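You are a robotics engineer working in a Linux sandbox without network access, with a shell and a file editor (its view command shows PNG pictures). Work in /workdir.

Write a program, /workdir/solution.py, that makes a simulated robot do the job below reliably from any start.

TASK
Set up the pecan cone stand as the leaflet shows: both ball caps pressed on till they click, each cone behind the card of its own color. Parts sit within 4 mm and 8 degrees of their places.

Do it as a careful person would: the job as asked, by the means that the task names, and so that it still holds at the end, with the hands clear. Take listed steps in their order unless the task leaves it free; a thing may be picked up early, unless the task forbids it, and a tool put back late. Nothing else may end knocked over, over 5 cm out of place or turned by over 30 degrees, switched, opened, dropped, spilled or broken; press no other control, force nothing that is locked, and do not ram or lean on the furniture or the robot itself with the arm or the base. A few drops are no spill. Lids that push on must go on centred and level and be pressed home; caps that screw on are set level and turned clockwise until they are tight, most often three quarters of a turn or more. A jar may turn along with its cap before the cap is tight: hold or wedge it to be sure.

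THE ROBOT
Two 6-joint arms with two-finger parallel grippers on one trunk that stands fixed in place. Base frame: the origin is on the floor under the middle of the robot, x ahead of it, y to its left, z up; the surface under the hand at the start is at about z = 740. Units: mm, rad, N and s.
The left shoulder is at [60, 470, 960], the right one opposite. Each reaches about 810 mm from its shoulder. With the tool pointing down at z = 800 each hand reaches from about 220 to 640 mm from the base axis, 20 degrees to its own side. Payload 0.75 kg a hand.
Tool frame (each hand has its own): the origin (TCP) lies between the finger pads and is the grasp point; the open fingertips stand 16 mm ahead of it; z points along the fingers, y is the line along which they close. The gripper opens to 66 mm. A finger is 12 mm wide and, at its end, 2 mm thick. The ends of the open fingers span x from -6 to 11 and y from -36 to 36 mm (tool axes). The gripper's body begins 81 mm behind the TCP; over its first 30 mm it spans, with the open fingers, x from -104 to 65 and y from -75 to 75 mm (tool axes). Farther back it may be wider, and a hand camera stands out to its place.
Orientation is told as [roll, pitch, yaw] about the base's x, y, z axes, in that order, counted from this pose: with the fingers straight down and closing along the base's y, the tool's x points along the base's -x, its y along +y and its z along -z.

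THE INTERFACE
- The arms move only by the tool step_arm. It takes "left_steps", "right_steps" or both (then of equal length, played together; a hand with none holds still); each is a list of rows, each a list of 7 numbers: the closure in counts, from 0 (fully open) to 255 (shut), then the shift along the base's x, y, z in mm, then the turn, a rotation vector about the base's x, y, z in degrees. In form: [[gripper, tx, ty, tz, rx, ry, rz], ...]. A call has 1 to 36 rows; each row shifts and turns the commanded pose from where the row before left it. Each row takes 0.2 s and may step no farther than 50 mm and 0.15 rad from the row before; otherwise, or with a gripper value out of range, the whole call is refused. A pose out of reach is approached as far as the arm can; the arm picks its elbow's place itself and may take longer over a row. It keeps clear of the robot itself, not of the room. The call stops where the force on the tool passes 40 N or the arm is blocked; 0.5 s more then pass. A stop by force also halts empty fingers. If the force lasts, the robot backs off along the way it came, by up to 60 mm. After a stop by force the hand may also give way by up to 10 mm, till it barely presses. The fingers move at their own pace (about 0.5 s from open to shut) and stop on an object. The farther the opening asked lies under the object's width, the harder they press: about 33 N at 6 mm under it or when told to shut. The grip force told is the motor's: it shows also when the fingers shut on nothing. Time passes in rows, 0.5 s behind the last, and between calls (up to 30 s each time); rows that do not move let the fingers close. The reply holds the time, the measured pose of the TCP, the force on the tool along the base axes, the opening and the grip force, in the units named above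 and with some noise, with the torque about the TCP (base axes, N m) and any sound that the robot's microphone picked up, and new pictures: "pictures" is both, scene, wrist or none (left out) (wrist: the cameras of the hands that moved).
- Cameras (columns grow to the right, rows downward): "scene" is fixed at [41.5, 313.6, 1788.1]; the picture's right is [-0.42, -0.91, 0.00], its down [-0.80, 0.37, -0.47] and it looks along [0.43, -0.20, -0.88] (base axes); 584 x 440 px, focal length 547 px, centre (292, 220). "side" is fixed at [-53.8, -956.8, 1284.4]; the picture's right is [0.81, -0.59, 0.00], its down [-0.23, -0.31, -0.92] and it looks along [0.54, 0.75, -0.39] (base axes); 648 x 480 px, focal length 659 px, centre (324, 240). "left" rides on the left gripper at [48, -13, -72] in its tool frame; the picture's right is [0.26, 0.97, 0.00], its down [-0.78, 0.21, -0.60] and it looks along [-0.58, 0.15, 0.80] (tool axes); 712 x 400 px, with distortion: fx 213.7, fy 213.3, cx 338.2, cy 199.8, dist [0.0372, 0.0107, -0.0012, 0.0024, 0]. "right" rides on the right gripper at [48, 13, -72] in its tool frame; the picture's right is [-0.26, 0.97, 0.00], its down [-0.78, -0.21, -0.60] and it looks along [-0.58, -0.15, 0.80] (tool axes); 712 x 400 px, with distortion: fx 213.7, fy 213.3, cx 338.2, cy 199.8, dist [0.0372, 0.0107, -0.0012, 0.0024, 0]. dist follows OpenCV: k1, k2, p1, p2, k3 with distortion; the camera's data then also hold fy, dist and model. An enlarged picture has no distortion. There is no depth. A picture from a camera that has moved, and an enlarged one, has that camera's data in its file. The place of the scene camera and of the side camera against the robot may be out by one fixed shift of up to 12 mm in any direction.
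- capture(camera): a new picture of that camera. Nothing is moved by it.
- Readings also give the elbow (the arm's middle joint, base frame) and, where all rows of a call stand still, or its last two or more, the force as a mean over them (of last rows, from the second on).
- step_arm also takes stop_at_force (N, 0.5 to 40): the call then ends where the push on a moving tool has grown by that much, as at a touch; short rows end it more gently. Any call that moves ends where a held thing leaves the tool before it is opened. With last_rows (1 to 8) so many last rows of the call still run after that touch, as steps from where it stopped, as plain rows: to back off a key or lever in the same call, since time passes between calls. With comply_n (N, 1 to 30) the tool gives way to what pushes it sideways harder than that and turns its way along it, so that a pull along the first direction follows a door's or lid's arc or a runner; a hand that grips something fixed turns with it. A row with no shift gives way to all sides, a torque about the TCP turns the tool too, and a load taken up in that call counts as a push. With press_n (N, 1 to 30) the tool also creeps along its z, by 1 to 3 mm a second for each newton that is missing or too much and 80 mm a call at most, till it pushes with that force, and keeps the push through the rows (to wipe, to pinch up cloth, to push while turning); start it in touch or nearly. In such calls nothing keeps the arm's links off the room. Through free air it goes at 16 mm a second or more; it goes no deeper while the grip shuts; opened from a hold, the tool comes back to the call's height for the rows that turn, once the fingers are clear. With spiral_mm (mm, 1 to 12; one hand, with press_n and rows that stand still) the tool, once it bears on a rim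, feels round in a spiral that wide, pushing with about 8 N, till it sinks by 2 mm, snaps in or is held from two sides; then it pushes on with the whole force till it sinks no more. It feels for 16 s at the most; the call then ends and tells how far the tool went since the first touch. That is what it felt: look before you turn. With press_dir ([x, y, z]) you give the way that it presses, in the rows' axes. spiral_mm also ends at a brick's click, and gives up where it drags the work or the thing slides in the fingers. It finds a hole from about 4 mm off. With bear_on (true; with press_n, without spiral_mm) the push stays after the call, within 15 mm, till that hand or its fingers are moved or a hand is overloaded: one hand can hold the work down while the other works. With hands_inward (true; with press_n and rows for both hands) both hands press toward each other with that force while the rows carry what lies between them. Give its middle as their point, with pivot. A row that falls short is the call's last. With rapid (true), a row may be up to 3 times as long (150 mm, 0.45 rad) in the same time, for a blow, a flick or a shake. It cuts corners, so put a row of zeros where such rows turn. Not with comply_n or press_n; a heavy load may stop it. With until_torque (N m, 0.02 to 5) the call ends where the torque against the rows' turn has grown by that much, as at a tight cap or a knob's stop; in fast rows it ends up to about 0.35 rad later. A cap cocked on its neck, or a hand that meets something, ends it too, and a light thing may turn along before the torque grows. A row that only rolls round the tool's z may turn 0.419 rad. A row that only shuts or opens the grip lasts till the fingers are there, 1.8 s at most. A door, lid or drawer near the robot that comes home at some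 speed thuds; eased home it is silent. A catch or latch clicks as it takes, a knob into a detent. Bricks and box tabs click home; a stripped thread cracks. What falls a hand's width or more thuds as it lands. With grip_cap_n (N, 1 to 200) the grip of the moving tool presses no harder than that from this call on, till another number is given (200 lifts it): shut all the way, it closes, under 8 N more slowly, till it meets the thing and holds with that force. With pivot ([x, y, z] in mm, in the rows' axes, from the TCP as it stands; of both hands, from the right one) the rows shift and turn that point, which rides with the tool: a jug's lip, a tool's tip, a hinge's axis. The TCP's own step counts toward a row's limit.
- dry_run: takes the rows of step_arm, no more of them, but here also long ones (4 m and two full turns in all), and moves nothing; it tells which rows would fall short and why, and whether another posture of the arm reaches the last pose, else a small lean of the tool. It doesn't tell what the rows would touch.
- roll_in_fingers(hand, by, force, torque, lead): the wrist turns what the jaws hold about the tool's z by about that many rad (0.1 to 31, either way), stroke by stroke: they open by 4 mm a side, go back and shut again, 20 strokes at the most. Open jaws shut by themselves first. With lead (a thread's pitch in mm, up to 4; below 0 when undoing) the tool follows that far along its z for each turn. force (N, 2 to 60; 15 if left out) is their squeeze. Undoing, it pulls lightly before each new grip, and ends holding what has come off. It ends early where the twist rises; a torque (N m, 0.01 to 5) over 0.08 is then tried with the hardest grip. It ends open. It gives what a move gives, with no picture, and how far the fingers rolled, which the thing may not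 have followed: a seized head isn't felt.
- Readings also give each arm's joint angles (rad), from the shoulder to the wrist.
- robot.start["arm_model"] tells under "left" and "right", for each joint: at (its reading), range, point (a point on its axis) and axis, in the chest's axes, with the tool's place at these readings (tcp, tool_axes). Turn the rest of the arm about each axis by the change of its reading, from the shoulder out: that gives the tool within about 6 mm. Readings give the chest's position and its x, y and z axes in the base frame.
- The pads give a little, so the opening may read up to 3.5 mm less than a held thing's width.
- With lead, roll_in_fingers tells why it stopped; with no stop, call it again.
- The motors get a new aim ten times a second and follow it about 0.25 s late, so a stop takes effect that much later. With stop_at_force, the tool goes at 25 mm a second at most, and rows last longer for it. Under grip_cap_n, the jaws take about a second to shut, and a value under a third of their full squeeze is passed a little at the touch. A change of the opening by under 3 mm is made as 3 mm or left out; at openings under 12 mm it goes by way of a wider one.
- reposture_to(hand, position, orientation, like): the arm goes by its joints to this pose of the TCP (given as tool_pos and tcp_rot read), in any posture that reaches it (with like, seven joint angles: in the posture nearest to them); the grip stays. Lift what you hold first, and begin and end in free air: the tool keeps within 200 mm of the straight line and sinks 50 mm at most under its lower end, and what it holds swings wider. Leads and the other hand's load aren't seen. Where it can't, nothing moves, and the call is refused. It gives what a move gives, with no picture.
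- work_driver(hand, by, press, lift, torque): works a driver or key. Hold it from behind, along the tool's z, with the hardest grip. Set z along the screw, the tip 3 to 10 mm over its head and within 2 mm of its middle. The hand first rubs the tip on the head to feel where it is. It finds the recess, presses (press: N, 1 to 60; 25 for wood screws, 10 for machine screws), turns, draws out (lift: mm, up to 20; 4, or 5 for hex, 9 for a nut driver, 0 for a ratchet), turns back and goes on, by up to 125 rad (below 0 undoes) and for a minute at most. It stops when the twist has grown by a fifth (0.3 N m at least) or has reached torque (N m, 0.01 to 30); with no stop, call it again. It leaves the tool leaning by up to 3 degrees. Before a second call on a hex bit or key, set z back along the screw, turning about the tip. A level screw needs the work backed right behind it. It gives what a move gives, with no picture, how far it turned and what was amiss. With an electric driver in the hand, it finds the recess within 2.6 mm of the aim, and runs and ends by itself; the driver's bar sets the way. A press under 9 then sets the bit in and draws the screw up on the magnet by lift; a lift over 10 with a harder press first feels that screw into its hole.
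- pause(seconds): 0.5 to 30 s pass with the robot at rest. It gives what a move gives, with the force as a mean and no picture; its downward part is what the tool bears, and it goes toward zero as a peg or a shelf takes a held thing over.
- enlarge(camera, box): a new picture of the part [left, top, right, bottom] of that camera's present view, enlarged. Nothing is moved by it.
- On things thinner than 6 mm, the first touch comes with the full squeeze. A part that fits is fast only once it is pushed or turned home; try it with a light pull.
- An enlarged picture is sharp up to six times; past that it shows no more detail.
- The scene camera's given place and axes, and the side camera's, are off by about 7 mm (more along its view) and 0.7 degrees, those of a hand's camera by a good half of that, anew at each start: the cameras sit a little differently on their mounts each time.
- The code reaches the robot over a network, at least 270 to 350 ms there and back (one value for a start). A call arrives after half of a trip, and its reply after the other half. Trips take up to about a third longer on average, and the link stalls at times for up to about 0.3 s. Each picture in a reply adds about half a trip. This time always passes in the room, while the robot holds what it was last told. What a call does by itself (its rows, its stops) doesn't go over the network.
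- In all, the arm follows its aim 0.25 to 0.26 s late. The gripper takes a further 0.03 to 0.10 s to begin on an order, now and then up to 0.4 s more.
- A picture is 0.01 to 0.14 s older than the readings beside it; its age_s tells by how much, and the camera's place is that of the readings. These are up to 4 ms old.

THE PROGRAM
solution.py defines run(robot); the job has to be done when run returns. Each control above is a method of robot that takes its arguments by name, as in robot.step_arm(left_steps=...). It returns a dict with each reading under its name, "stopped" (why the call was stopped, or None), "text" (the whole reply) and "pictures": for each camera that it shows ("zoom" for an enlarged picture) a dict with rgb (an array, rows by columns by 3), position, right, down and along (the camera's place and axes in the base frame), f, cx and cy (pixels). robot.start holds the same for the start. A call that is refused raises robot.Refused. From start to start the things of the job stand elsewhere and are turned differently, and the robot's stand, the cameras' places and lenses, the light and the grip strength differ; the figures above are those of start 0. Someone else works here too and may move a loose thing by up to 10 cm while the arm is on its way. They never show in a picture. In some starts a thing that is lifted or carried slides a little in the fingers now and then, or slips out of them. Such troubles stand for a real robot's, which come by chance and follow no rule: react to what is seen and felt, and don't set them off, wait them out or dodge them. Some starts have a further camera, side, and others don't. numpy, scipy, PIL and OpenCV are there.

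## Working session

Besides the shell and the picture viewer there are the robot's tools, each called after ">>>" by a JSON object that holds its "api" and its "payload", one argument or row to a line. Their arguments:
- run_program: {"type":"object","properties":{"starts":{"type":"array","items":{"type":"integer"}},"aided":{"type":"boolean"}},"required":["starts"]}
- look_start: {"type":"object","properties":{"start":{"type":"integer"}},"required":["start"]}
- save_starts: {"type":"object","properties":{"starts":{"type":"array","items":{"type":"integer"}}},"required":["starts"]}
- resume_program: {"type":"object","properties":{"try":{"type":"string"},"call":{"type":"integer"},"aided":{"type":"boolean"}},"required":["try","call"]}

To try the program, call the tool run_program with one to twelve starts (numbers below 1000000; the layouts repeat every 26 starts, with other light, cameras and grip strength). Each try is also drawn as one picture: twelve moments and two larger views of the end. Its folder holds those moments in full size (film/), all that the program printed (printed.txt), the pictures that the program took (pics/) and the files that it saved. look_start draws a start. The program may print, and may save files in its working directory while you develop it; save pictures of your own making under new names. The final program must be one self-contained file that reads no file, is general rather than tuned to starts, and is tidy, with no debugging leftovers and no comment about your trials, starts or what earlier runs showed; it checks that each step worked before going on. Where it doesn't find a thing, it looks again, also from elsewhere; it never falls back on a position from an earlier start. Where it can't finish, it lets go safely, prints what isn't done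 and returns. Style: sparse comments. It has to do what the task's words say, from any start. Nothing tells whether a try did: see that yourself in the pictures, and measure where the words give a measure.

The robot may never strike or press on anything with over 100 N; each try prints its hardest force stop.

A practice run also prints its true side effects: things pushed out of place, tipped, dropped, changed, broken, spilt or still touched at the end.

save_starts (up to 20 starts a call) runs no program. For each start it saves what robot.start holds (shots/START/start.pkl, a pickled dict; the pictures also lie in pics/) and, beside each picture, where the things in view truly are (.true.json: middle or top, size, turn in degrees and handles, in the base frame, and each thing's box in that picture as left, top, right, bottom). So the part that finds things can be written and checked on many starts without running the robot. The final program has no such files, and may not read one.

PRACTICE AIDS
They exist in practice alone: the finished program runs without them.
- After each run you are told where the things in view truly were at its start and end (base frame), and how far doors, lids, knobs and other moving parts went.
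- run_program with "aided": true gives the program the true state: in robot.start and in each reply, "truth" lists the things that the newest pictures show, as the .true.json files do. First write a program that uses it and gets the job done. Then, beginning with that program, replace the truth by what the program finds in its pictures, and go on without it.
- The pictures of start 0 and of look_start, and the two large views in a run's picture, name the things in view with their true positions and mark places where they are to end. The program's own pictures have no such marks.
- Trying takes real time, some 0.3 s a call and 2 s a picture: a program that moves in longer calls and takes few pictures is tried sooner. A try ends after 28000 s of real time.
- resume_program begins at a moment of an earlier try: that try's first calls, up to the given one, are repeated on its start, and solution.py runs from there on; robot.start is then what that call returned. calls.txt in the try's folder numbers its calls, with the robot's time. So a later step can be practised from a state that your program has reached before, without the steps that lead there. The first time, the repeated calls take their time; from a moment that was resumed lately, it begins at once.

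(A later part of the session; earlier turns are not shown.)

```bash
cd /workdir; cat src/h_plan.py
```

```text
# ---------------------------------------------------------------- holds

def pinch(point, closing, approach):
    R = np.column_stack([np.cross(closing, approach), closing, approach])
    return pose(R, point - R @ TIP)


class Grips:
    """The ways to hold a kind of thing, as tool poses in its frame; turns leave the thing looking the same."""

    def __init__(self, kind, closing, width, opening, rise, points, leans, turns=1, past=0.0, force=200, ups=(Z,)):
        self.closing, self.width, self.opening, self.rise, self.force = closing, width, opening, rise, force
        self.turns = np.array([at(yaw=2 * np.pi * k / turns) for k in range(turns)])
        hand, thing = arm_bodies(1)[2], Thing(kind)
        half = thing.shape.box_half @ abs(ups[0])
        # to get hold of something very thin, the fingertips have to go on down till they touch what it lies on
        self.sink = 3.3 * (half < 2)
        poses, costs = [], []
        for (point, cost), up, lean, sense in product(points, ups, rad(leans), (1, -1)):
            approach = rot(closing * lean) @ -up
            lift = 5 * abs(np.sin(lean)) * ((point - thing.shape.middle) @ up + half < 4)
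            hand.T = pinch(point + past * approach + lift * up, sense * closing, approach)
            if gap(hand, thing, 10) > 6:
                poses.append(hand.T)
                costs.append(cost + 0.6 * lean ** 2)
        self.poses, self.costs = np.array(poses), np.array(costs)


def both_ways(most, step):
    return np.arange(-most, most + 1, step)


LIFTS = {
    "board": Grips("board", X, 10, 22, 50, [((0, 5, 66), 0), ((0, 25, 88), 0.3), ((0, -20, 66), 0.3)], both_ways(50, 10)),
    "shelf": Grips("shelf", Y, 54, 66, 30, [((x, 0, 2.5), abs(x) / 12) for x in (-18, 0, 18)], both_ways(40, 10), turns=2),
    "cap": Grips("cap", Y, 23.6, 36, 35, [((0, 0, 10.9), 0)], range(0, 51, 10), turns=24, past=4),
    "cone": Grips("cone", Y, 41, 58, 40, [((0, 0, 95), 0)], range(20, 111, 10), turns=24, past=5, force=12),
    "post": Grips("post", Y, 18, 32, 40, [((0, 0, 60), 0)], range(0, 91, 10), turns=24, past=5),
    "sign": Grips("sign", Y, 16, 34, 35, [((x, 0, 26), abs(x) / 40) for x in (-50, -25, 0, 25, 50)], both_ways(60, 15)),
    "card": Grips("card", Y, 2, 14, 25, [((0, 0, 35), 0)], both_ways(30, 10))}
# a sign that stands far off and across the arms' way is taken with the hand leaning over it, which tips it into the fingers
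FAR_OFF = Grips("sign", Y, 16, 50, 35, [((x, 0, 26), abs(x) / 30) for x in both_ways(100, 25)], both_ways(60, 15))
TIPS = [twist(np.r_[0, 4 * np.sin(angle), 0, angle * X], 26 * Z) for angle in rad(both_ways(55, 10))]
LIFTS["sign"].turns = FAR_OFF.turns = LIFTS["shelf"].turns
# what has toppled is taken by its edges or its pegs
EDGES = {
    "board": [Grips("board", Y, 58, 66, 35, [((0, 35, 95), 0)], both_ways(45, 15), past=2.5, ups=(X, -X)),
              Grips("board", Y, 8, 24, 35, [((0, -36, 97), 1), ((0, 36, 125), 1.5)], both_ways(45, 15), past=2.5, ups=(X, -X))],
    "sign": [Grips("sign", Z, 44, 60, 35, [((x, 0, 22), abs(x) / 60) for x in (-50, 0, 50)], both_ways(45, 15), past=3, ups=(Y,))],
    "card": [Grips("card", X, 56, 66, 25, [((0, 1.5, 16), 0)], both_ways(20, 10), force=8, ups=(Y,))]}
SLIDES = {
    "base": Grips("base", X, 10.4, 17.5, 35, [((u, v, 9), abs(v) / 200) for u in (-122.8, 122.8) for v in (-36, 0, 62)],
                  both_ways(45, 15)),
    "shelf": Grips("shelf", X, 37.5, 53, 30, [((u, 0, 3), 0) for u in (-34, 34)], both_ways(30, 15)),
    "sign": Grips("sign", Y, 16, 40, 35, [((x, 0, 24), abs(x) / 200) for x in (-112, -70, 70, 112)], both_ways(60, 15))}
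# further holds, good enough to get a thing out from among others
SPARE = {"shelf": [Grips("shelf", Y, 54, 66, 30, [((x, 0, 2.5), abs(x) / 50) for x in both_ways(24, 12)], both_ways(60, 15)),
                   SLIDES["shelf"]]}


def toppled(thing):
    return thing.rest > 0 and thing.kind in EDGES


def lifts(thing):
    return EDGES[thing.kind] if toppled(thing) else [LIFTS[thing.kind]]


def strain(arm, poses, holds):
    """How near to their limits each hold on a thing at each pose brings the joints; infinite beyond them."""
    strains = []
    for some in np.array_split(poses, len(poses) // 300 + 1):
        q = inverse(arm.side, some[:, None] @ holds) - arm.errors[:6]
        spare = np.minimum(q - LOW, HIGH - q)
        strains.append(np.where(spare.min(-1) > 0.04, 6 * (np.maximum(0.4 - spare, 0) ** 2).sum(-1), np.inf))
    return np.vstack(strains)


class Stances:
    """What it costs an arm to hold a thing at each of many poses, by grip and turn; room is checked on demand."""

    def __init__(self, cell, arm, thing, poses, grips, rise, extra=0.0, slant=0.3):
        self.cell, self.arm, self.thing, self.poses, self.grips, self.rise = cell, arm, thing, np.array(poses), grips, rise
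        self.holds = grips.turns[None] @ grips.poses[:, None]
        tools = self.poses[0] @ self.holds
        fit = (abs(tools[..., 2, 1]) <= slant) & (tools[..., 2, 2] < 0.2)
        self.cost = np.full((len(poses),) + fit.shape, np.inf)
        self.cost[:, fit] = sum(strain(arm, raised(self.poses, height), self.holds[fit]) for height in (0, rise + 8)) / 2
        self.cost += 0.5 * (tools[..., 2, 1] / slant) ** 2
        self.cost += np.reshape(extra, (-1, 1, 1)) + grips.costs[:, None] / 2
        self.best, self.checked = self.cost.min(2), set()

    def hold(self, p, g):
        return self.holds[g, self.cost[p, g].argmin()]

    def confirm(self, p, g):
        """Whether the best turn for this pose and grip is known to have room; else its cost is put right."""
        key = p, g, self.cost[p, g].argmin()
        if key in self.checked:
            return True
        self.checked.add(key)
        self.cost[key] += self.cell.crowding(self.arm, self.thing, self.poses[p] @ self.holds[key[1:]], self.grips, self.rise)
        self.best[p, g] = self.cost[p, g].min()
        return False

    def least(self):
        """The cost of the best stance that has room."""
        while self.best.min() < np.inf and not self.confirm(*np.unravel_index(self.best.argmin(), self.best.shape)):
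            pass
        return self.best.min()


def resting(x, y, yaw, level=TABLE):
    """Many poses on a level."""
    T = np.zeros(np.shape(x) + (4, 4)) + at(z=level)
    T[..., 0, 0], T[..., 0, 1], T[..., 0, 3] = np.cos(yaw), -np.sin(yaw), x
    T[..., 1, 0], T[..., 1, 1], T[..., 1, 3] = np.sin(yaw), np.cos(yaw), y
    return T


def footprint(thing, poses):
    """For many poses of a thing, points that cover what it takes up of the table."""
    P = np.vstack(thing.shape.corners)
    outline = P[ConvexHull(apply(poses[0], P)[:, :2]).vertices]
    rim = np.vstack([np.linspace(a, b, int(norm(b - a) / 14) + 1, endpoint=False)
                     for a, b in zip(outline, np.roll(outline, 1, 0))])
    P = np.vstack([rim[::k] * share + outline.mean(0) * (1 - share) for k, share in ((1, 1), (2, 0.7), (3, 0.4), (9, 0.1))])
    return np.float32(np.c_[P, np.ones(len(P))]) @ np.float32(poses[:, :2]).transpose(0, 2, 1)


def floor_room(prints, things):
    """The least distance on the table between each footprint and the things."""
    free = np.ones((600, 400), np.uint8)
    cells = lambda P: np.round((P + [0, 900]) / 3).astype(np.int32)
    for thing in things:
        for corners in thing.shape.corners:
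            cv2.fillConvexPoly(free, cv2.convexHull(cells(apply(thing.T, corners)[:, :2])), 0)
    room = 3 * np.minimum(cv2.distanceTransform(free, cv2.DIST_L2, 5), 99).T
    batches = (np.clip(cells(some), 0, [399, 599]) for some in np.array_split(prints, len(prints) // 2000 + 1))
    return np.concatenate([room[cell[..., 0], cell[..., 1]].min(-1) for cell in batches])


# ---------------------------------------------------------------- plans

class Planner(Cell):
    """Works out which arm takes a thing how, and where it goes next."""

    def __init__(self, robot):
        super().__init__(robot)
        # tool poses at which something went wrong in the present step
        self.setbacks = []

    def crowding(self, arm, thing, tool, grips, rise):
        """What the lack of room for the open hand costs at a tool pose and above it, and what a setback there does."""
        others, room = self.obstacles(thing)[:-1], 12.0
        least = -2.5 * (thing is arm.held)
        for height in (0, rise / 2, rise):
            q = arm.solve(raised(tool, height))
            if q is None:
                return np.inf
            room = self.room(arm, q, grips.opening, others, room)
            if room < least or any(gap(part, self.table, 20) < spare for part, spare in zip(arm.ghosts, (-2, -2, 4, 12))):
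                return np.inf
        again = sum(norm(untwist(tool @ inv(T), T[:3, 3]) * [1, 1, 0.2, 100, 100, 100]) < 14 for T in self.setbacks)
        return (1 - room / 12) ** 2 + 0.8 * again

    def stances(self, thing, poses, grips=None, rise=0.0, extra=0.0, slant=0.3):
        grips = grips or LIFTS[thing.kind]
        return [Stances(self, arm, thing, poses, grips, max(rise, grips.rise), extra, slant) for arm in self.arms.values()]

    def direct(self, starts, ends):
        """The cheapest carry by one arm: cost, arm, hold, and the pose of the thing at its end."""
        for _ in range(3000):
            costs = np.array([a.best[0] + b.best for a, b in zip(starts, ends)])
            k, p, g = np.unravel_index(costs.argmin(), costs.shape)
            if costs[k, p, g] == np.inf:
                break
            if starts[k].confirm(0, g) and ends[k].confirm(p, g):
                return costs[k, p, g], starts[k].arm, starts[k].hold(0, g), ends[k].poses[p]
        return np.inf, None, None, None

    def by_table(self, starts, stops, ends):
        """The cheapest carry to a stop from which another carry leads to the end; given like a direct one."""
        for _ in range(3000):
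            first, second = (np.hstack([a.best[0] + b.best for a, b in zip(some, stops)]) for some in (starts, ends))
            costs = first.min(1) + second.min(1)
            p = costs.argmin()
            if costs[p] == np.inf:
                break
            (k, g), (j, h) = (divmod(leg[p].argmin(), leg.shape[1] // 2) for leg in (first, second))
            if starts[k].confirm(0, g) and ends[j].confirm(0, h) and stops[k].confirm(p, g) and stops[j].confirm(p, h):
                return costs[p], starts[k].arm, starts[k].hold(0, g), stops[k].poses[p]
        return np.inf, None, None, None

    def by_hand(self, thing, starts, ends):
        """The cheapest way from hand to hand: cost, giver, its hold, the pose of the thing, and the holds of both."""
        x, y, z, yaw = np.mgrid[290:400:50, -140:61:100, 1010:1071:60, 0:360:30].reshape(4, -1)
        poses = resting(x, y, rad(yaw)) @ pose(between(UPRIGHT, RESTS[thing.kind][thing.rest][0], 0.5 * toppled(thing))[:3, :3])
        poses[:, 2, 3] = z
        given, taken = copy(starts[0].grips), copy(ends[0].grips)
        given.turns = taken.turns = given.turns[:1]
        aloft = lambda some, grips: some.best[0] + Stances(self, some.arm, thing, poses, grips, 10,
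                                                           slant=0.8 if toppled(thing) else 0.3).best
        costs = np.array([aloft(starts[k], given)[:, :, None] + aloft(ends[1 - k], taken)[:, None] for k in (0, 1)])
        tips = [grips.poses[:, :3, :3] @ TIP + grips.poses[:, :3, 3] for grips in (given, taken)]
        costs[..., norm(tips[0][:, None] - tips[1], axis=2) < 40 * (not toppled(thing))] = np.inf
        for _ in range(1500):
            k, p, g, h = np.unravel_index(costs.argmin(), costs.shape)
            if costs[k, p, g, h] == np.inf:
                break
            for some, index, part in ((starts[k], g, costs[k, :, g]), (ends[1 - k], h, costs[k, :, :, h])):
                before = some.best[0, index]
                if not some.confirm(0, index):
                    part += some.best[0, index] - before
                    break
            else:
                giver, taker, holds = starts[k].arm, ends[1 - k].arm, (given.poses[g], taken.poses[h])
                others, load = self.obstacles(thing), (thing.shape, inv(holds[0]))
                for away, before in ((0, 0), (0, 45), (60, 0)):
                    q, other = giver.solve(backed(poses[p] @ holds[0], away)), taker.solve(backed(poses[p] @ holds[1], before))
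                    if q is None or other is None:
                        break
                    hands = self.hand_at(giver, q, given.width), self.hand_at(taker, other, taken.opening)
                    if min(gap(a, b, 15) for a, b in product(*hands)) < 15:
                        costs[:, :, g, h] = np.inf
                        break
                    if min(self.room(taker, other, taken.opening, giver.ghosts + others, 5),
                           self.room(giver, q, given.opening, others, 5, load)) < 5:
                        break
                else:
                    return costs[k, p, g, h], giver, starts[k].hold(0, g), poses[p], holds
                costs[k, p, g, h] = np.inf
        return np.inf, None, None, None, None

    def hand_at(self, arm, q, width):
        arm.place(arm.ghosts, q, width)
        return arm.ghosts[:3]

    def starts(self, thing, grips=None):
        return self.stances(thing, [thing.T], grips, slant=0.8 if thing.fallen else 0.3)

    def stops(self, thing, grips=None, keep_clear=()):
        poses, extra = self.free_spots(thing, keep_clear)
        return self.stances(thing, poses, grips, extra=extra)

    def free_spots(self, thing, keep_clear=()):
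        """Poses in which a thing can be laid down on the table, or a shelf on the other one, and what each costs."""
        rest, period = RESTS[thing.kind][thing.rest * toppled(thing)]
        x, y, yaw = np.mgrid[int(self.edge):660:18, -440:507:22, 0:period:15].reshape(3, -1)
        poses = resting(x, y, rad(yaw)) @ rest
        prints = footprint(thing, poses)
        room = floor_room(prints, self.obstacles(*self.family(thing))[:-1] + list(keep_clear))
        extra = np.where(room > 14, (np.maximum(45 - room, 0) / 30) ** 2, np.inf)
        extra += np.where(prints[..., 0].min(1) > self.edge + 6, 0, np.inf)
        extra += norm(poses[:, :2, 3] - thing.T[:2, 3], axis=1) / 1500
        for other in self.all("shelf") * (thing.kind == "shelf"):
            if other is not thing and self.family(other) == [other] and other.on is None:
                # set off to one side, so that the fingers can't catch both
                tops = np.array([other.T @ at(y=y, z=10) for y in (-11, 11)])
                clear = floor_room(footprint(thing, tops), keep_clear) > 10
                poses, extra = np.vstack([poses, tops]), np.r_[extra, np.where(clear, -1.0, np.inf)]
        pick = np.argsort(extra)[:min(np.isfinite(extra).sum(), 2500)]
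        if not len(pick):
            raise Trouble(f"there is no room to lay the {thing} down")
        return poses[pick], extra[pick]

    def way_over_table(self, thing, worth, movable=()):
        """Poses through which a thing can be slid to where worth, a cost of poses, is least."""
        here = np.r_[thing.T[:2, 3], yaw_of(thing.T)]
        steps = np.mgrid[-24:5, -16:17, 0:36]
        nodes = steps.reshape(3, -1).T * [15, 15, rad(10)] + here
        poses = resting(*nodes.T)
        start = np.flatnonzero(~steps.any(0).ravel())[0]
        prints = footprint(thing, poses)
        room = floor_room(prints, self.obstacles(thing, *movable)[:-1])
        toll = 1 + (np.maximum(28 - room, 0) / 8) ** 2
        for other in movable:
            toll += {"shelf": 0.3, "cap": 1.0}.get(other.kind, 4.0) * (floor_room(prints, [other]) < 14)
        free = np.flatnonzero((room >= min(9, room[start] - 1)) & (nodes[:, 0] >= min(self.edge + 60, here[0])))
        holds = SLIDES[thing.kind].poses
        holdable = np.zeros((len(nodes), 2 * len(holds)), bool)
        holdable[free] = np.hstack([np.isfinite(strain(arm, poses[free], holds)) for arm in self.arms.values()])
        links = []
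        for step in np.delete(np.mgrid[-1:2, -1:2, -1:2].reshape(3, -1).T, 13, 0):
            ahead = np.ravel_multi_index((np.array(np.unravel_index(free, steps.shape[1:])).T + step).T, steps.shape[1:],
                                         mode=("clip", "clip", "wrap"))
            ok = (holdable[free] & holdable[ahead]).any(1) & (ahead != free)
            links.append(np.c_[free, ahead, 0.02 * norm(step) * (toll[free] + toll[ahead]) / 2][ok])
        a, b, length = np.vstack(links).T
        graph = csr_array((length, (a.astype(np.int32), b.astype(np.int32))), shape=(len(nodes),) * 2)
        costs, before = dijkstra(graph, indices=start, return_predecessors=True)
        reached = np.isfinite(costs)
        costs[reached] += worth(poses[reached]) + 0.15 * toll[reached]
        costs[start] -= 0.3
        way = [costs.argmin()]
        if costs[way[0]] == np.inf:
            return None
        while way[0] != start:
            way.insert(0, before[way[0]])
        return poses[way]
```

```bash
cd /workdir; python3 mont.py /tmp/m.png 3 0.8 runs/039_start159/film/11*.png runs/039_start164/film/1[01]*.png runs/039_start164/film/0[89]*.png runs/039_start166/film/11*.png; grep -n "CHECKPOINT" runs/039_start159/dev.txt | tail -12 | cut -c1-80;  grep -n "CHECKPOINT" runs/039_start164/dev.txt | tail -12| cut -c1-80; cat src/f_sight.py
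```

```text
161:[244] CHECKPOINT left end board wall 1156s
188:[277] CHECKPOINT back shelf wall 1269s
220:[327] CHECKPOINT recover wall 1429s
249:[359] CHECKPOINT left sign post wall 1502s
255:[369] CHECKPOINT recover wall 1524s
261:[376] CHECKPOINT recover wall 1544s
267:[383] CHECKPOINT recover wall 1561s
273:[390] CHECKPOINT recover wall 1576s
279:[397] CHECKPOINT recover wall 1587s
285:[404] CHECKPOINT recover wall 1597s
291:[411] CHECKPOINT recover wall 1611s
297:[418] CHECKPOINT recover wall 1624s
145:[224] CHECKPOINT back shelf wall 1137s
170:[254] CHECKPOINT left sign post wall 1207s
198:[285] CHECKPOINT right sign post wall 1307s
231:[330] CHECKPOINT recover wall 1426s
241:[344] CHECKPOINT recover wall 1481s
260:[364] CHECKPOINT sign wall 1532s
272:[383] CHECKPOINT recover wall 1577s
277:[393] CHECKPOINT recover wall 1644s
282:[400] CHECKPOINT recover wall 1699s
287:[407] CHECKPOINT recover wall 1747s
292:[414] CHECKPOINT recover wall 1786s
297:[421] CHECKPOINT recover wall 1829s


# ---------------------------------------------------------------- what is where

KIT = (("base", None, 1), ("shelf", None, 2), ("sign", "dark", 1), ("cone", "red", 2), ("cone", "green", 2),
       ("cone", "blue", 2), ("cap", "red", 2), ("leaflet", "white", 1))
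WORK_MIDDLE, WORK_HALF = np.array([520.0, 0.0, TABLE]), np.array([330.0, 520.0])
# the robot's platform reaches this far forward; with the pedestals of the arms, it hides some of the table
PLATFORM = 172
TRUNK = [body(0.0, 3.0, corners, pitch=5000) for corners in (
    slices(((40, PLATFORM), (-610, 610), (770, 835))),
    *(np.vstack([shoulder(side) + 68 * circle(10) + z * Z for z in (-125, 60)]) for side in SIDES.values()))]


def round_about(centre, half, height=0.0):
    """The corners of a box that stands on centre."""
    half = half * np.ones(2)
    return np.array(slices(((-half[0], half[0]), (-half[1], half[1]), (0, height)))) + centre


class Calibration:
    """The errors of an arm, as a freedom of the views of its camera."""

    def __init__(self, arm):
        self.arm, self.z, self.readings = arm, arm.errors / ERRORS, {}

    def set(self, z):
        for view, q in self.readings.items():
            view.T = squared_up(self.arm.camera_at(q, z * ERRORS) @ inv(self.arm.camera_at(q, self.z * ERRORS)) @ view.T)
        self.z, self.arm.errors = z, z * ERRORS
        self.arm.update()

    def slopes(self, q):
        T = self.arm.camera_at(q, self.z * ERRORS)
        moved = (self.arm.camera_at(q, (self.z + d) * ERRORS) for d in np.eye(len(ERRORS)) * 1e-3)
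        return np.array([untwist(M @ inv(T), T[:3, 3]) for M in moved]).T * 1e3

    def motion(self, trace):
        if trace.view not in self.readings:
            return np.zeros((len(trace), len(ERRORS)))
        return -trace.motion(trace.view.eye) @ self.slopes(self.readings[trace.view])


class Snapshot:
    """The state of a fit, and how good it is."""

    def __init__(self, movable, freedoms, merit=-np.inf, sure=()):
        self.poses, self.zs = {m: squared_up(m.T) for m in movable}, {f: f.z for f in freedoms}
        self.merit, self.sure = merit, sure

    def restore(self):
        for m, T in self.poses.items():
            m.T = T
        for freedom, z in self.zs.items():
            freedom.z = z


class Scene:
    """The things on the table and the cameras that keep track of them."""

    def __init__(self, robot):
        self.robot, self.things, self.edge = robot, [], None
        # each thing that has yet to be found, with those that sit on it
        self.lost = [stocked_rack()] + [[Thing(kind, paint)] for kind, paint, count in KIT for _ in range(count)]
        self.arms = {name: Arm(robot, name) for name in SIDES}
        self.lenses = {name: View(picture) for name, picture in robot.start["pictures"].items()}
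        self.fixed = {name: lens.T for name, lens in self.lenses.items() if name not in SIDES}

    def all(self, kind, paint=None):
        return [t for t in self.things if t.kind == kind and paint in (None, t.paint)]

    def family(self, thing):
        return [thing] + [member for t in self.things if t.on is thing for member in self.family(t)]

    def screens(self):
        return [part for arm in self.arms.values() for part in arm.bodies] + TRUNK

    def lens(self, camera):
        arm, like = self.arms.get(camera), self.lenses[camera]
        T = arm.camera_on(arm.T, arm.errors) if arm else self.fixed[camera]
        return Lens(T, like.f, like.c, like.w, like.h, self.screens())

    def snap(self, camera, P):
        """A picture of the camera, enlarged to hold the points P."""
        lens = self.lens(camera)
        size = np.array([lens.w, lens.h])
        uv = np.clip(lens.project(np.asarray(P))[0], 0, size)
        half = size / 2 * np.clip((np.ptp(uv, axis=0) / size).max(), 1 / 6, 1)
        middle = np.clip((uv.min(0) + uv.max(0)) / 2, half, size - half)
        box = np.r_[middle - half, middle + half].round().astype(int).tolist()
        view = View(self.robot.enlarge(camera=camera, box=box)["pictures"]["zoom"], camera)
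        if camera in self.arms:
            self.arms[camera].stand_at(view.T @ inv(self.arms[camera].mount))
        view.T, view.screens = self.lens(camera).T, [copy(part) for part in self.screens()]
        return view

    def lose(self, thing, fallen=True):
        group = self.family(thing)
        self.things, thing.on = [t for t in self.things if t not in group], None
        thing.fallen = fallen and thing.kind not in ("base", "rack")
        self.lost.append(group)

    def gather(self, views, centre=WORK_MIDDLE, half=WORK_HALF):
        """Adds those of the lost things that show in the views; for a fallen one, the first has to be a hand's."""
        for group in [group for group in self.lost if views[0].camera in self.arms or not group[0].fallen]:
            sure, T = detect(views, group, centre, half, self.things)
            if sure > 0.68:
                self.find_at(group, T, views)

    def find_at(self, group, T, views):
        """Notes where a thing has turned up, how it lies and on what."""
        if group in self.lost:
            self.lost.remove(group)
            self.things += group
        put(group, T)
        thing, rests = group[0], [rest for rest, _ in RESTS[group[0].kind]]
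        thing.on, thing.rest = None, int(np.argmin([tilt_of(T @ inv(rest)) for rest in rests]))
        if thing.rest and thing.kind in BLANKS and upside_down(views, thing):
            thing.T = thing.T @ twist(np.r_[0, 0, 0, np.pi * Y], thing.shape.middle)
        floors = [t for t in self.things if t.kind in FLOORS and t.middle[2] < thing.middle[2] - 4 and gap(thing, t, 3) < 3]
        lie = thing.T @ inv(rests[thing.rest])
        if floors and thing.fallen:
            thing.on = max(floors, key=lambda t: t.middle[2])
        elif tilt_of(lie) < rad(4) and abs(lie[2, 3] - TABLE) < 3.5:
            put(group, at(*lie[:2, 3], TABLE, yaw_of(lie)) @ rests[thing.rest])
            thing.fallen = False

    def review(self, views, sought=None):
        """Looks anew for the things that the views should show and hardly do; gives those that have moved or gone."""
        changed = []
        near_by = [t for t in self.things if not sought or norm(t.middle - sought.middle) < 120 + t.shape.radius]
        for thing in sorted(near_by, key=lambda t: t.on is not None):
            if thing not in self.things or thing.kind == "leaflet" or isinstance(thing.on, Arm):
                continue
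            group, before = self.family(thing), copy(thing)
            others = [t for t in self.things if t not in group]
            sure = quality([Trace(view, group, others, most=150) for view in views], thing)
            shown = share_shown(views, group, others)
            if sure > (0.93 if thing is sought else 0.6) or shown < 0.3 or thing.fallen and sure > 0.5:
                continue
            near, T = rate(views, group, before.T, others)
            far, S = detect(views, group, before.middle, (140, 140), others)
            if far > max(near + (0.04 if thing is sought or not sought else 0.2), 0.68):
                T = S
            elif near < max(sure + 0.1, 0.68) or thing.on is not None:
                T = before.T
            put(group, before.T)
            if norm(apply(T, thing.shape.middle) - before.middle) > 4:
                self.find_at(group, T, views)
                changed.append(thing)
            elif max(sure, near) < 0.3 and (thing is sought or thing.on is None and shown > 0.6):
                self.lose(thing)
                changed.append(thing)
        return changed

    def find_edge(self, views):
        """Where the table ends on the robot's side."""
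        xs = np.arange(360.0, 150, -3)
        P = np.array([[(x, y, TABLE) for y in range(-400, 500, 20)] for x in xs])
        drops = []
        for view in views:
            v, u, shown = view.pixels(P)
            light = np.where(shown & ~view.covered(self.things)[v, u], tone(view.smooth[v, u])[..., 0], np.nan)
            drops.append(light[:-4] - light[4:])
        drops = np.hstack(drops)
        steep = ((drops > 0.15).sum(1) > 0.6 * np.isfinite(drops).sum(1) + 3)
        nearest = min(apply(t.T, t.shape.wires)[:, 0].min() for t in self.things)
        self.edge = min(xs[4:][steep].max() + 3, nearest) if steep.any() else nearest

    def freedom(self, thing, scale):
        if thing.on is None or thing.fallen:
            L = spread((0.6, 0.6, 0.3), 0.35) if thing.fallen else sliding(0.6, 0.35)
            return Freedom(self.family(thing), L * scale, thing.middle)
        home = thing.on.T @ thing.seat
        pivot = apply(home, thing.pivot)
        L = np.kron(np.eye(2), home[:3, :3]) @ thing.play * scale
        return Freedom(self.family(thing), L, pivot, untwist(thing.T @ inv(home), pivot))

    def look(self, cameras, P, focus, thorough=False):
        return self.fit([self.snap(camera, P) for camera in cameras], focus, thorough)

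    def fit(self, views, focus, thorough=False):
        """Fits all that shows to the views, searching more widely till the fit is good.

        focus tells for some things how many times their usual play they may be off; gives how sure each of them is."""
        groups = [[t for t in self.family(thing) if t is thing or t not in focus] for thing in focus]
        groups.append([t for t in self.things if not any(t in group for group in groups)])
        traced = lambda: [[Trace(v, group, self.things, most=300) for v in views if group] for group in groups]
        arms = {}
        for name, arm in self.arms.items():
            riding = [m for v in views if v.camera == name for m in (v, *v.screens)] + [arm.held] * bool(arm.held)
            if riding:
                arms[arm] = Freedom(riding, spread(1.6, 0.4), arm.T[:3, 3] - arm.bias[:3], arm.bias)
        own = {thing: self.freedom(thing, focus.get(thing, 1)) for thing in self.things}
        freedoms = [*arms.values(), *own.values(), *map(Swell, views)]
        freedoms += [Freedom([v], spread(0.6, 0.05), next(iter([*focus, *self.things])).middle) for v in views if v.camera in self.fixed]
        movable = views + self.things + [part for view in views for part in view.screens]
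        best = first = Snapshot(movable, freedoms)
        for afresh, arms_by, things_too in ((True, 0, False), (True, 1, True), (False, len(groups), False), (False, 0, True)):
            (first if afresh else best).restore()
            traces = traced()
            for freedom in arms.values():
                search([t for some in traces[::-1][:arms_by] for t in some if len(t) > 15], freedom)
            for thing, some in zip(focus, traces * things_too):
                slid = isinstance(thing.on, Arm) and not afresh and (thorough or best.sure[0] < 0.6)
                search(some, own[thing], scale=3 if slid else 1)
            for reaches in ((5, 4, 3), (2, 2)):
                traces = traced()
                refine(sum(traces, []), freedoms, reaches)
            sure = [quality(some, thing) for thing, some in zip(focus, traces)]
            stray = sum(f.z @ f.z for f in arms.values())
            merit = np.mean(sure or 0) + 0.3 * support(traces[-1]) - 0.002 * stray - 0.01 * (best is not first)
            if merit > best.merit:
                best = Snapshot(movable, freedoms, merit, sure)
            if min(best.sure, default=0) > 0.8 and not thorough:
                break
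        best.restore()
        sure, biases = best.sure, {arm: f.L @ f.z for arm, f in arms.items()}
        for arm, bias in biases.items():
            arm.bias = bias
            if arm.held:
                arm.grip = squared_up(inv(arm.place(arm.bodies, arm.q, arm.width)) @ arm.held.T)
            arm.update()
        for card in self.all("card") * bool(min(sure, default=0) > 0.6):
            for view in views * (card.paint is None):
                card.tones.append(tone(view.smooth[within(Trace(view, [card], self.things), card)]))
        return sure
```

View /tmp/m.png

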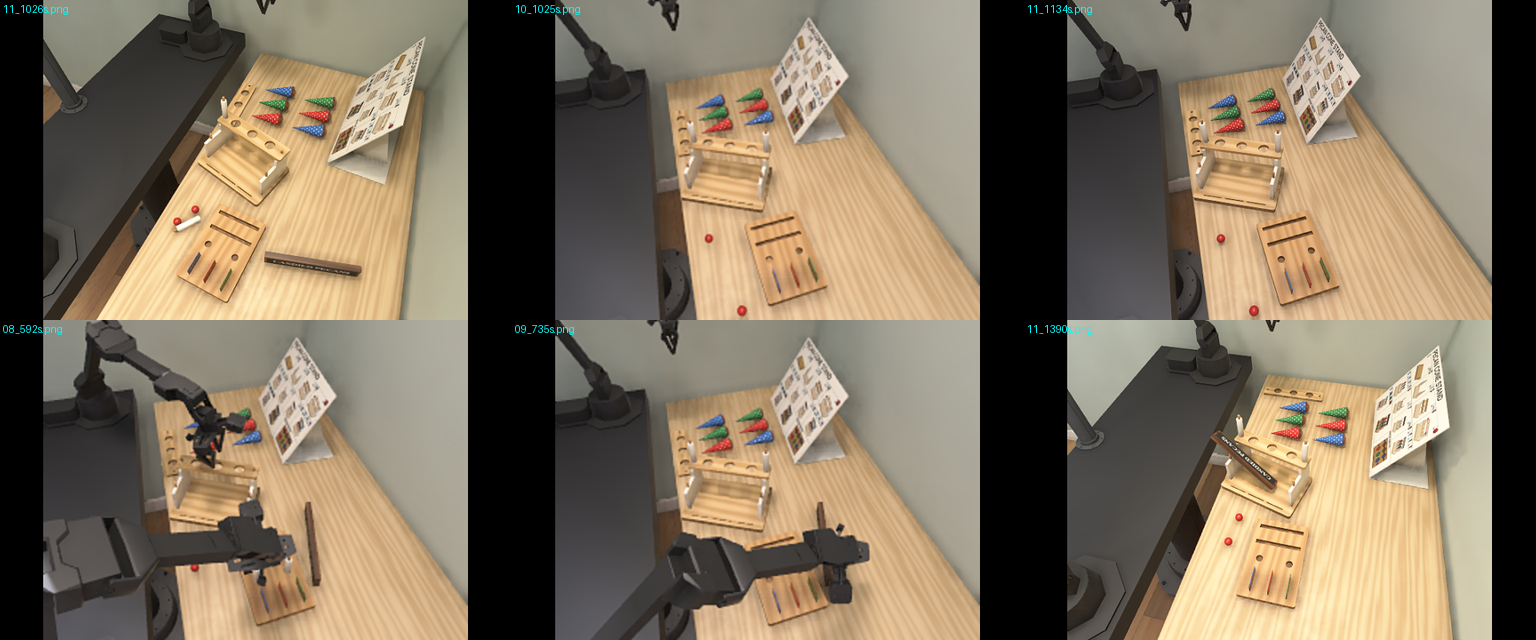

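```bash
cd /workdir; grep "recover lost" runs/039_start159/dev.txt | tail -3; for f in runs/03[89]*/dev.txt; do grep -B4 "TROUBLE.*slipped out of" $f | grep -v descend | cut -c1-130 | sed "s|^|$(echo $f | cut -c6-17) |"; done; cat src/g_motion.py | sed -n '1,245p'
```

```text
[404] recover lost []
[411] recover lost []
[418] recover lost []
038_start154 [598] move miss [ 4.6 -0.4  1.8] [-0.2 -0.9 -0. ] z 777.2 F [1.0, -0.4, -6.4]
038_start154 [599] move miss [ 1.8 -0.6  1.6] [-0.2 -0.5  0.3] z 805.6 F [1.5, -0.8, -5.6]
038_start154 [599] put_up left red back cone
038_start154 [600] !! stopped in row 7 (left hand): the held thing left the tool; the commanded pose is now the measured one ['stopped in row 7
038_start154 [600] TROUBLE the red cone slipped out of the left hand
038_start157 [192] move miss [ 0.7 -0.   2.3] [ 0.2 -0.2  0.1] z 840.0 F [1.8, 1.2, -6.6]
038_start157 [193] move miss [-0.6 -0.3  3. ] [-0.1 -0.   0. ] z 877.0 F [0.3, 0.9, -6.9]
038_start157 [193] put_up right left end board
038_start157 [196] !! stopped in row 6 (right hand): the held thing left the tool; the commanded pose is now the measured one ['stopped in row 
038_start157 [196] TROUBLE the board slipped out of the right hand
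038_start159 [398] move miss [0.3 0.2 1.4] [ 0.1 -0.   0. ] z 778.6 F [9.2, -3.4, -6.3]
038_start159 [399] move miss [ 1.2 -0.1  1.8] [-0.  -0.5  0.1] z 806.7 F [1.3, -1.8, -6.9]
038_start159 [399] put_up left green back cone
038_start159 [400] !! stopped in row 4 (left hand): the held thing left the tool; the commanded pose is now the measured one ['stopped in row 4
038_start159 [400] TROUBLE the green cone slipped out of the left hand
038_start162 [809] move miss [ 0.   0.1 -0.6] [ 0.2 -0.1  0.3] z 809.9 F [4.5, 2.5, -5.0]
038_start162 [810] move miss [0.  0.4 0.2] [0.  0.2 0.2] z 824.7 F [1.1, 0.5, -5.9]
038_start162 [810] put_up right red card
038_start162 [811] !! stopped in row 10 (right hand): the held thing left the tool; the commanded pose is now the measured one ['stopped in row
038_start162 [811] TROUBLE the red card slipped out of the right hand
038_start162 --
038_start162 [854] TROUBLE the left arm was stopped
038_start162 [854] recover ...
038_start162 [855] !! None ['heard: thud']
038_start162 [855] set_fingers 8.7 -> 9.2
038_start162 [859] TROUBLE the red card slipped out of the right hand
039_start159 [68] move miss [0.1 0.1 1.4] [-0.1  0.  -0.1] z 771.6 F [0.4, -1.5, -7.0]
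039_start159 [69] move miss [ 0.2 -0.6  1.8] [-0.2  0.  -0. ] z 789.8 F [1.7, -0.9, -6.6]
039_start159 [69] lay [273. 330. 740.]
039_start159 [70] !! stopped in row 15 (left hand): the held thing left the tool; the commanded pose is now the measured one ['stopped in row 1
039_start159 [70] TROUBLE the shelf slipped out of the left hand
039_start160 [156] set_fingers 0 -> 9.3
039_start160 [157] move miss [1.  0.2 3.7] [ 0.2 -0.2 -0.1] z 833.1 F [6.9, 8.2, -6.9]
039_start160 [158] move miss [ 0.4 -1.3  2.6] [ 0.4 -0.1 -0.3] z 870.6 F [0.1, 0.0, -6.5]
039_start160 [158] put_up right right end board
039_start160 [161] TROUBLE the board slipped out of the right hand


# ---------------------------------------------------------------- getting about

CALIBRATION_VIEWS = (((420, -300, 960), 0, 0, 0), ((430, -250, 960), 90, 0, 0), ((430, -250, 960), -70, 0, 0),
                     ((450, -120, 960), -30, 30, 50), ((330, -120, 950), 50, 0, 0), ((400, -80, 950), 50, 35, 50),
                     ((300, -100, 950), 140, 20, 50), ((330, -330, 980), 20, 35, 30), ((400, -200, 960), 30, 30, 80),
                     ((380, -150, 980), -20, 15, 0), ((450, -200, 990), 110, 25, 20), ((350, -220, 970), 60, 40, 30))


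def pointing(position, yaw=0.0, lean=0.0, toward=0.0):
    """A tool pose: fingers down, turned by yaw, then leaning toward a heading; in degrees."""
    return pose(rot(rz(rad(toward)) @ -Y * rad(lean)) @ rz(rad(yaw)) @ DOWN, position)


def grown_way(start, goal, clear):
    """A way through the joints' space, found by growing a tree of clear moves from either end; or None."""
    rng = np.random.default_rng(0)
    trees = [[start]], [[goal]]
    nearest = lambda tree, q: min(tree, key=lambda way: norm((way[-1] - q) * SWEEP))
    for k in range(1200):
        toward = start + (goal - start) * rng.random(6) + rng.normal(size=6) * 0.45 - [0, 0.4, 0, 0, 0, 0]
        toward = np.clip(toward, LOW + 0.05, HIGH - 0.05)
        way = nearest(trees[k % 2], toward)
        q = way[-1] + (toward - way[-1]) * min(1, rng.uniform(30, 150) / norm((toward - way[-1]) * SWEEP))
        if clear(way[-1], q):
            trees[k % 2].append(way + [q])
            rest = nearest(trees[1 - k % 2], q)
            if clear(q, rest[-1]):
                way = (way + [q] + rest[::-1])[::-1 if k % 2 else 1]
                short = way[:1]
                while len(way) > 1:
                    way = way[next(i for i in range(len(way) - 1, 0, -1) if i == 1 or clear(way[0], way[i])):]
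                    short.append(way[0])
                return short
    return None


class Cell(Scene):
    """The scene, with ways through it for the arms."""

    def __init__(self, robot):
        super().__init__(robot)
        self.table = body(0.0, 0.0, slices(((0, 1200), (-1200, 900), (600, TABLE))), pitch=5000)
        # the robot's own platform, and what lies to both sides of the work
        self.bounds = [body(margin, 0.0, slices(limits), pitch=5000) for margin, limits in (
            (5.0, ((-300, PLATFORM), (-700, 700), (600, 835))), (-20.0, ((-300, 1200), (590, 900), (600, 2000))),
            (5.0, ((200, 1200), (-1200, -590), (600, 860))))]
        self.parks = {}

    def other(self, arm):
        return next(a for a in self.arms.values() if a is not arm)

    def room(self, arm, q, width, others, limit, load=None):
        """The least room, beyond their margins, between others and the arm at q with a load (shape and grip)."""
        T = arm.place(arm.ghosts, q, width)
        moving = arm.ghosts + ([Thing("load", T=T @ load[1], shape=load[0])] if load else [])
        apart = norm(np.array([m.middle for m in moving])[:, None] - [o.middle for o in others], axis=2)
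        apart -= np.add.outer([m.shape.radius for m in moving], [o.shape.radius for o in others])
        for i, k in zip(*np.nonzero(apart < limit + 30)):
            margin = moving[i].margin + others[k].margin
            limit = min(limit, gap(moving[i], others[k], limit + margin) - margin)
        return limit

    def obstacles(self, *without):
        return [t for t in self.things if t not in without] + self.bounds + [self.table]

    def above(self, arm, q, height, inward=0):
        """The readings with the tool raised from where it is at q, and drawn in toward the shoulder."""
        T = arm.place(arm.ghosts, q, arm.width)
        T[2, 3] = max(T[2, 3], height)
        toward = unit((shoulder(arm.side) - T[:3, 3]) * [1, 1, 0])
        ways = (arm.solve(pose(p=toward * d) @ T) for d in range(inward, inward + 200, 20))
        return next((way for way in ways if way is not None), q)

    def route(self, arm, goal, apart):
        """Joint readings to pass through on a clear way to goal, or None; there the arms are so far apart."""
        load = arm.held and (arm.held.shape, arm.grip)
        others = self.obstacles(arm.held) + self.other(arm).bodies
        room = lambda q, limit: self.room(arm, q, arm.width, others, limit, load)
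        if self.room(arm, goal, arm.width, self.other(arm).bodies, apart, load) < apart:
            return None
        ends = [(q, room(q, 25)) for q in (arm.q, goal)]

        @cache
        def clear(a, b):
            a, b = np.array(a), np.array(b)
            length, gone = norm((b - a) * SWEEP), 0
            while gone < length:
                q = a + (b - a) * gone / length
                need = min(20, *(min(r - 2, 10) + 0.08 * norm((q - end) * SWEEP) for end, r in ends))
                spare = room(q, need + 40) - need
                if spare < 0:
                    return False
                gone += spare + max(need, 5) * 0.7
            return True

        options = [[arm.q, goal]]
        for height in (830, 880, 930, 990, 1050, 1110):
            a, b = (self.above(arm, q, height) for q in (arm.q, goal))
            for inward in (0, 100, 200):
                via = [self.above(arm, q, height, inward) for q in (arm.q, goal)]
                options += [[arm.q, via[0], goal], [arm.q, via[1], goal], [arm.q, *via, goal], [arm.q, a, *via, b, goal]]
        for option in sorted(options, key=lambda o: norm(np.diff(o, axis=0) * SWEEP, axis=1).sum()):
            if all(clear(tuple(a), tuple(b)) for a, b in zip(option, option[1:])):
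                return option
        return grown_way(arm.q, goal, lambda a, b: clear(tuple(a), tuple(b))) if apart < 10 else None

    def travel(self, arm, T, giving_way=True):
        """Takes the tool to T by a clear way; the other arm makes room if it has to."""
        if not arm.aim_known:
            arm.reset_aim()
        far = norm(T[:3, 3] - arm.T[:3, 3]) > 80
        if far:
            arm.bias = np.zeros(6)
            arm.update()
        goal = arm.solve(T)
        if goal is None:
            raise Trouble(f"out of the {arm.name} arm's reach")
        route = self.route(arm, goal, 30 if giving_way else 2)
        if route is None and giving_way:
            self.park(self.other(arm))
            route = self.route(arm, goal, 2)
        if route is None:
            raise Trouble(f"no clear way for the {arm.name} arm")
        arm.sweep(route)
        if far:
            arm.reset_aim()

    def park(self, arm):
        self.travel(arm, self.parks[arm.name], giving_way=False)

    def parking_places(self, arm):
        """Poses out of the way, those first that hide least of the table from the fixed cameras."""
        P = WORK_MIDDLE + np.c_[np.mgrid[-280:281:40, -480:481:40].reshape(2, -1).T, np.zeros(15 * 25)]
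        places = []
        for heading in (-70, -40, -10, 20, 50) if arm.side > 0 else (-5, -25, -45):
            T = pointing(shoulder(arm.side) + rz(rad(heading)) @ [270, 0, 110], heading)
            arm.place(arm.ghosts, arm.solve(T), OPEN)
            hidden = sum((~in_sight(eye[:3, 3], P, arm.ghosts)).mean() * (1 if name == "scene" else 0.3)
                         for name, eye in self.fixed.items())
            places.append((hidden + 0.0002 * arm.side * heading, T))
        return [T for _, T in sorted(places, key=lambda place: place[0])]

    def overview(self, camera):
        views = [self.snap(camera, round_about(np.array([500, y, TABLE]), (260, 200))) for y in (300, 20, -270)]
        for view in views:
            view.doubt = (12.0, 0.5)
        return views

    def survey(self):
        """Finds the kit, and calibrates the cameras and the arms on it."""
        places = {name: self.parking_places(arm) for name, arm in self.arms.items()}
        views = []
        for turn in (1, 0):
            self.parks = {name: some[0 if turn else -1] for name, some in places.items()}
            for name, arm in self.arms.items():
                self.travel(arm, self.parks[name])
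            views += self.overview("scene")
            self.gather(views[-3:])
            if len(self.lost) < 4:
                break
        if len(self.lost) > 9:
            raise Trouble("the kit isn't to be seen")
        self.parks = {name: some[0] for name, some in places.items()}
        views = self.calibrate(views)
        self.find_edge(views)
        for thing in [t for t in self.things if t.on is None]:
            traces = [Trace(view, self.family(thing), self.things) for view in views]
            if max(quality([trace], thing) * (len(trace) > 10) for trace in traces) < 0.6 or support(traces) < 0.4:
                self.lose(thing, fallen=False)
        self.gather(views)
        self.look_about([view for view in views if view.camera in self.fixed])
        return True

    def look_about(self, views, turn=0):
        """Searches the table for lost parts with the hands' cameras, first where such a part last was."""
        wanted = lambda: [group[0] for group in self.lost if group[0].kind != "leaflet"]
        spots = [np.array([x, y, TABLE]) for x in (340, 520, 700) for y in (-390, -130, 130, 390)]
        spots += [np.r_[thing.middle[:2], TABLE] for thing in wanted() if thing.fallen]
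        taken = []
        while wanted() and spots:
            spot = spots.pop(np.argmin([norm(spot - wanted()[0].middle) for spot in spots]))
            arm = self.arms["left" if spot[1] > 0 else "right"]
            ahead = unit((spot - shoulder(arm.side)) * [1, 1, 0])
            heading = deg(np.arctan2(ahead[1], ahead[0]))
            lean = np.clip((norm(spot - shoulder(arm.side)) - 420) / 10, 0, 30)
            with suppress(Trouble):
                if not arm.held:
                    arm.set_fingers(OPEN)
                self.travel(arm, pointing(spot - (40 + 5 * lean) * ahead + 240 * Z, heading + turn, lean, heading))
                close = self.snap(arm.name, round_about(spot, 150))
                self.fit([close], {})
                taken.append(close)
                self.gather([close, *(view for view in views if view.inside(view.project(spot)[0]))], spot, (160, 190))
        for group in [group for group in self.lost if group[0].fallen and group[0].shape.lines and taken]:
            sure, T = detect_askew(taken + views, group, self.things)
            if sure > 0.85:
                self.find_at(group, T, taken)

    def calibrate(self, views):
        fits = {name: Calibration(arm) for name, arm in self.arms.items()}
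        freedoms = [*fits.values(), Freedom(self.things, sliding(15, 0.8), WORK_MIDDLE)]
        freedoms += [self.freedom(thing, 5) for thing in self.things if thing.on is None]
        marks = [t for t in self.things if t.kind != "leaflet"]
        freedoms.append(Freedom(views, spread(9, 0.7), views[0].eye))
        traces = [Trace(view, marks) for view in views]
        doubt = refine(traces, freedoms, (5, 4, 3))
        for k, (name, arm) in enumerate(self.arms.items()):
            fit, own = fits[name], slice(k * len(ERRORS), (k + 1) * len(ERRORS))
            for (x, y, z), yaw, lean, toward in CALIBRATION_VIEWS:
                if len(fit.readings) == 8:
                    break
                try:
                    self.travel(arm, pointing((x, y if arm.side > 0 else 80 - y, z), arm.side * yaw, lean, arm.side * toward))
                except Trouble:
                    continue
                view = self.snap(name, apply(self.lens(name).T, [(-100, -93, 100), (110, 30, 100)]))
                J, expected = fit.slopes(arm.q), view.T
                S = J @ doubt[own, own] @ J.T + spread(2.5, 0.5) ** 2 + spread((12, 12, 0), 0) ** 2 * (not fit.readings)
                free = Freedom([view] + view.screens, 1.3 * np.linalg.cholesky(S), view.eye)
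                search([Trace(view, marks)], free, 1500)
                trace = Trace(view, marks)
                refine([trace], [free], (5, 4, 3, 2))
                if support([trace]) > 0.55:
                    eye = expected[:3, 3]
                    freedoms.append(Freedom([view], spread(0.4, 0.08), eye, untwist(view.T @ inv(expected), eye)))
                    fit.readings[view] = arm.q
                    traces.append(trace)
                    doubt = refine(traces, freedoms, (3, 2))
            self.park(arm)
            if len(fit.readings) < 5:
                raise Trouble(f"the {name} arm couldn't be calibrated")
        for camera in self.fixed.keys() - {"scene"}:
            some = [Trace(view, marks) for view in self.overview(camera)]
            free = Freedom([trace.view for trace in some], spread(10, 0.7), self.fixed[camera][:3, 3])
            search(some, free, 1500)
            refine(some, [free], (5, 4, 3, 2))
            if support(some) > 0.6:
                freedoms.append(free)
                traces += some
        views = [trace.view for trace in traces]
        refine([Trace(view, marks) for view in views], freedoms, (3, 2, 2))
        self.fixed = {view.camera: view.T for view in views if view.camera in self.fixed}
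        return views
```

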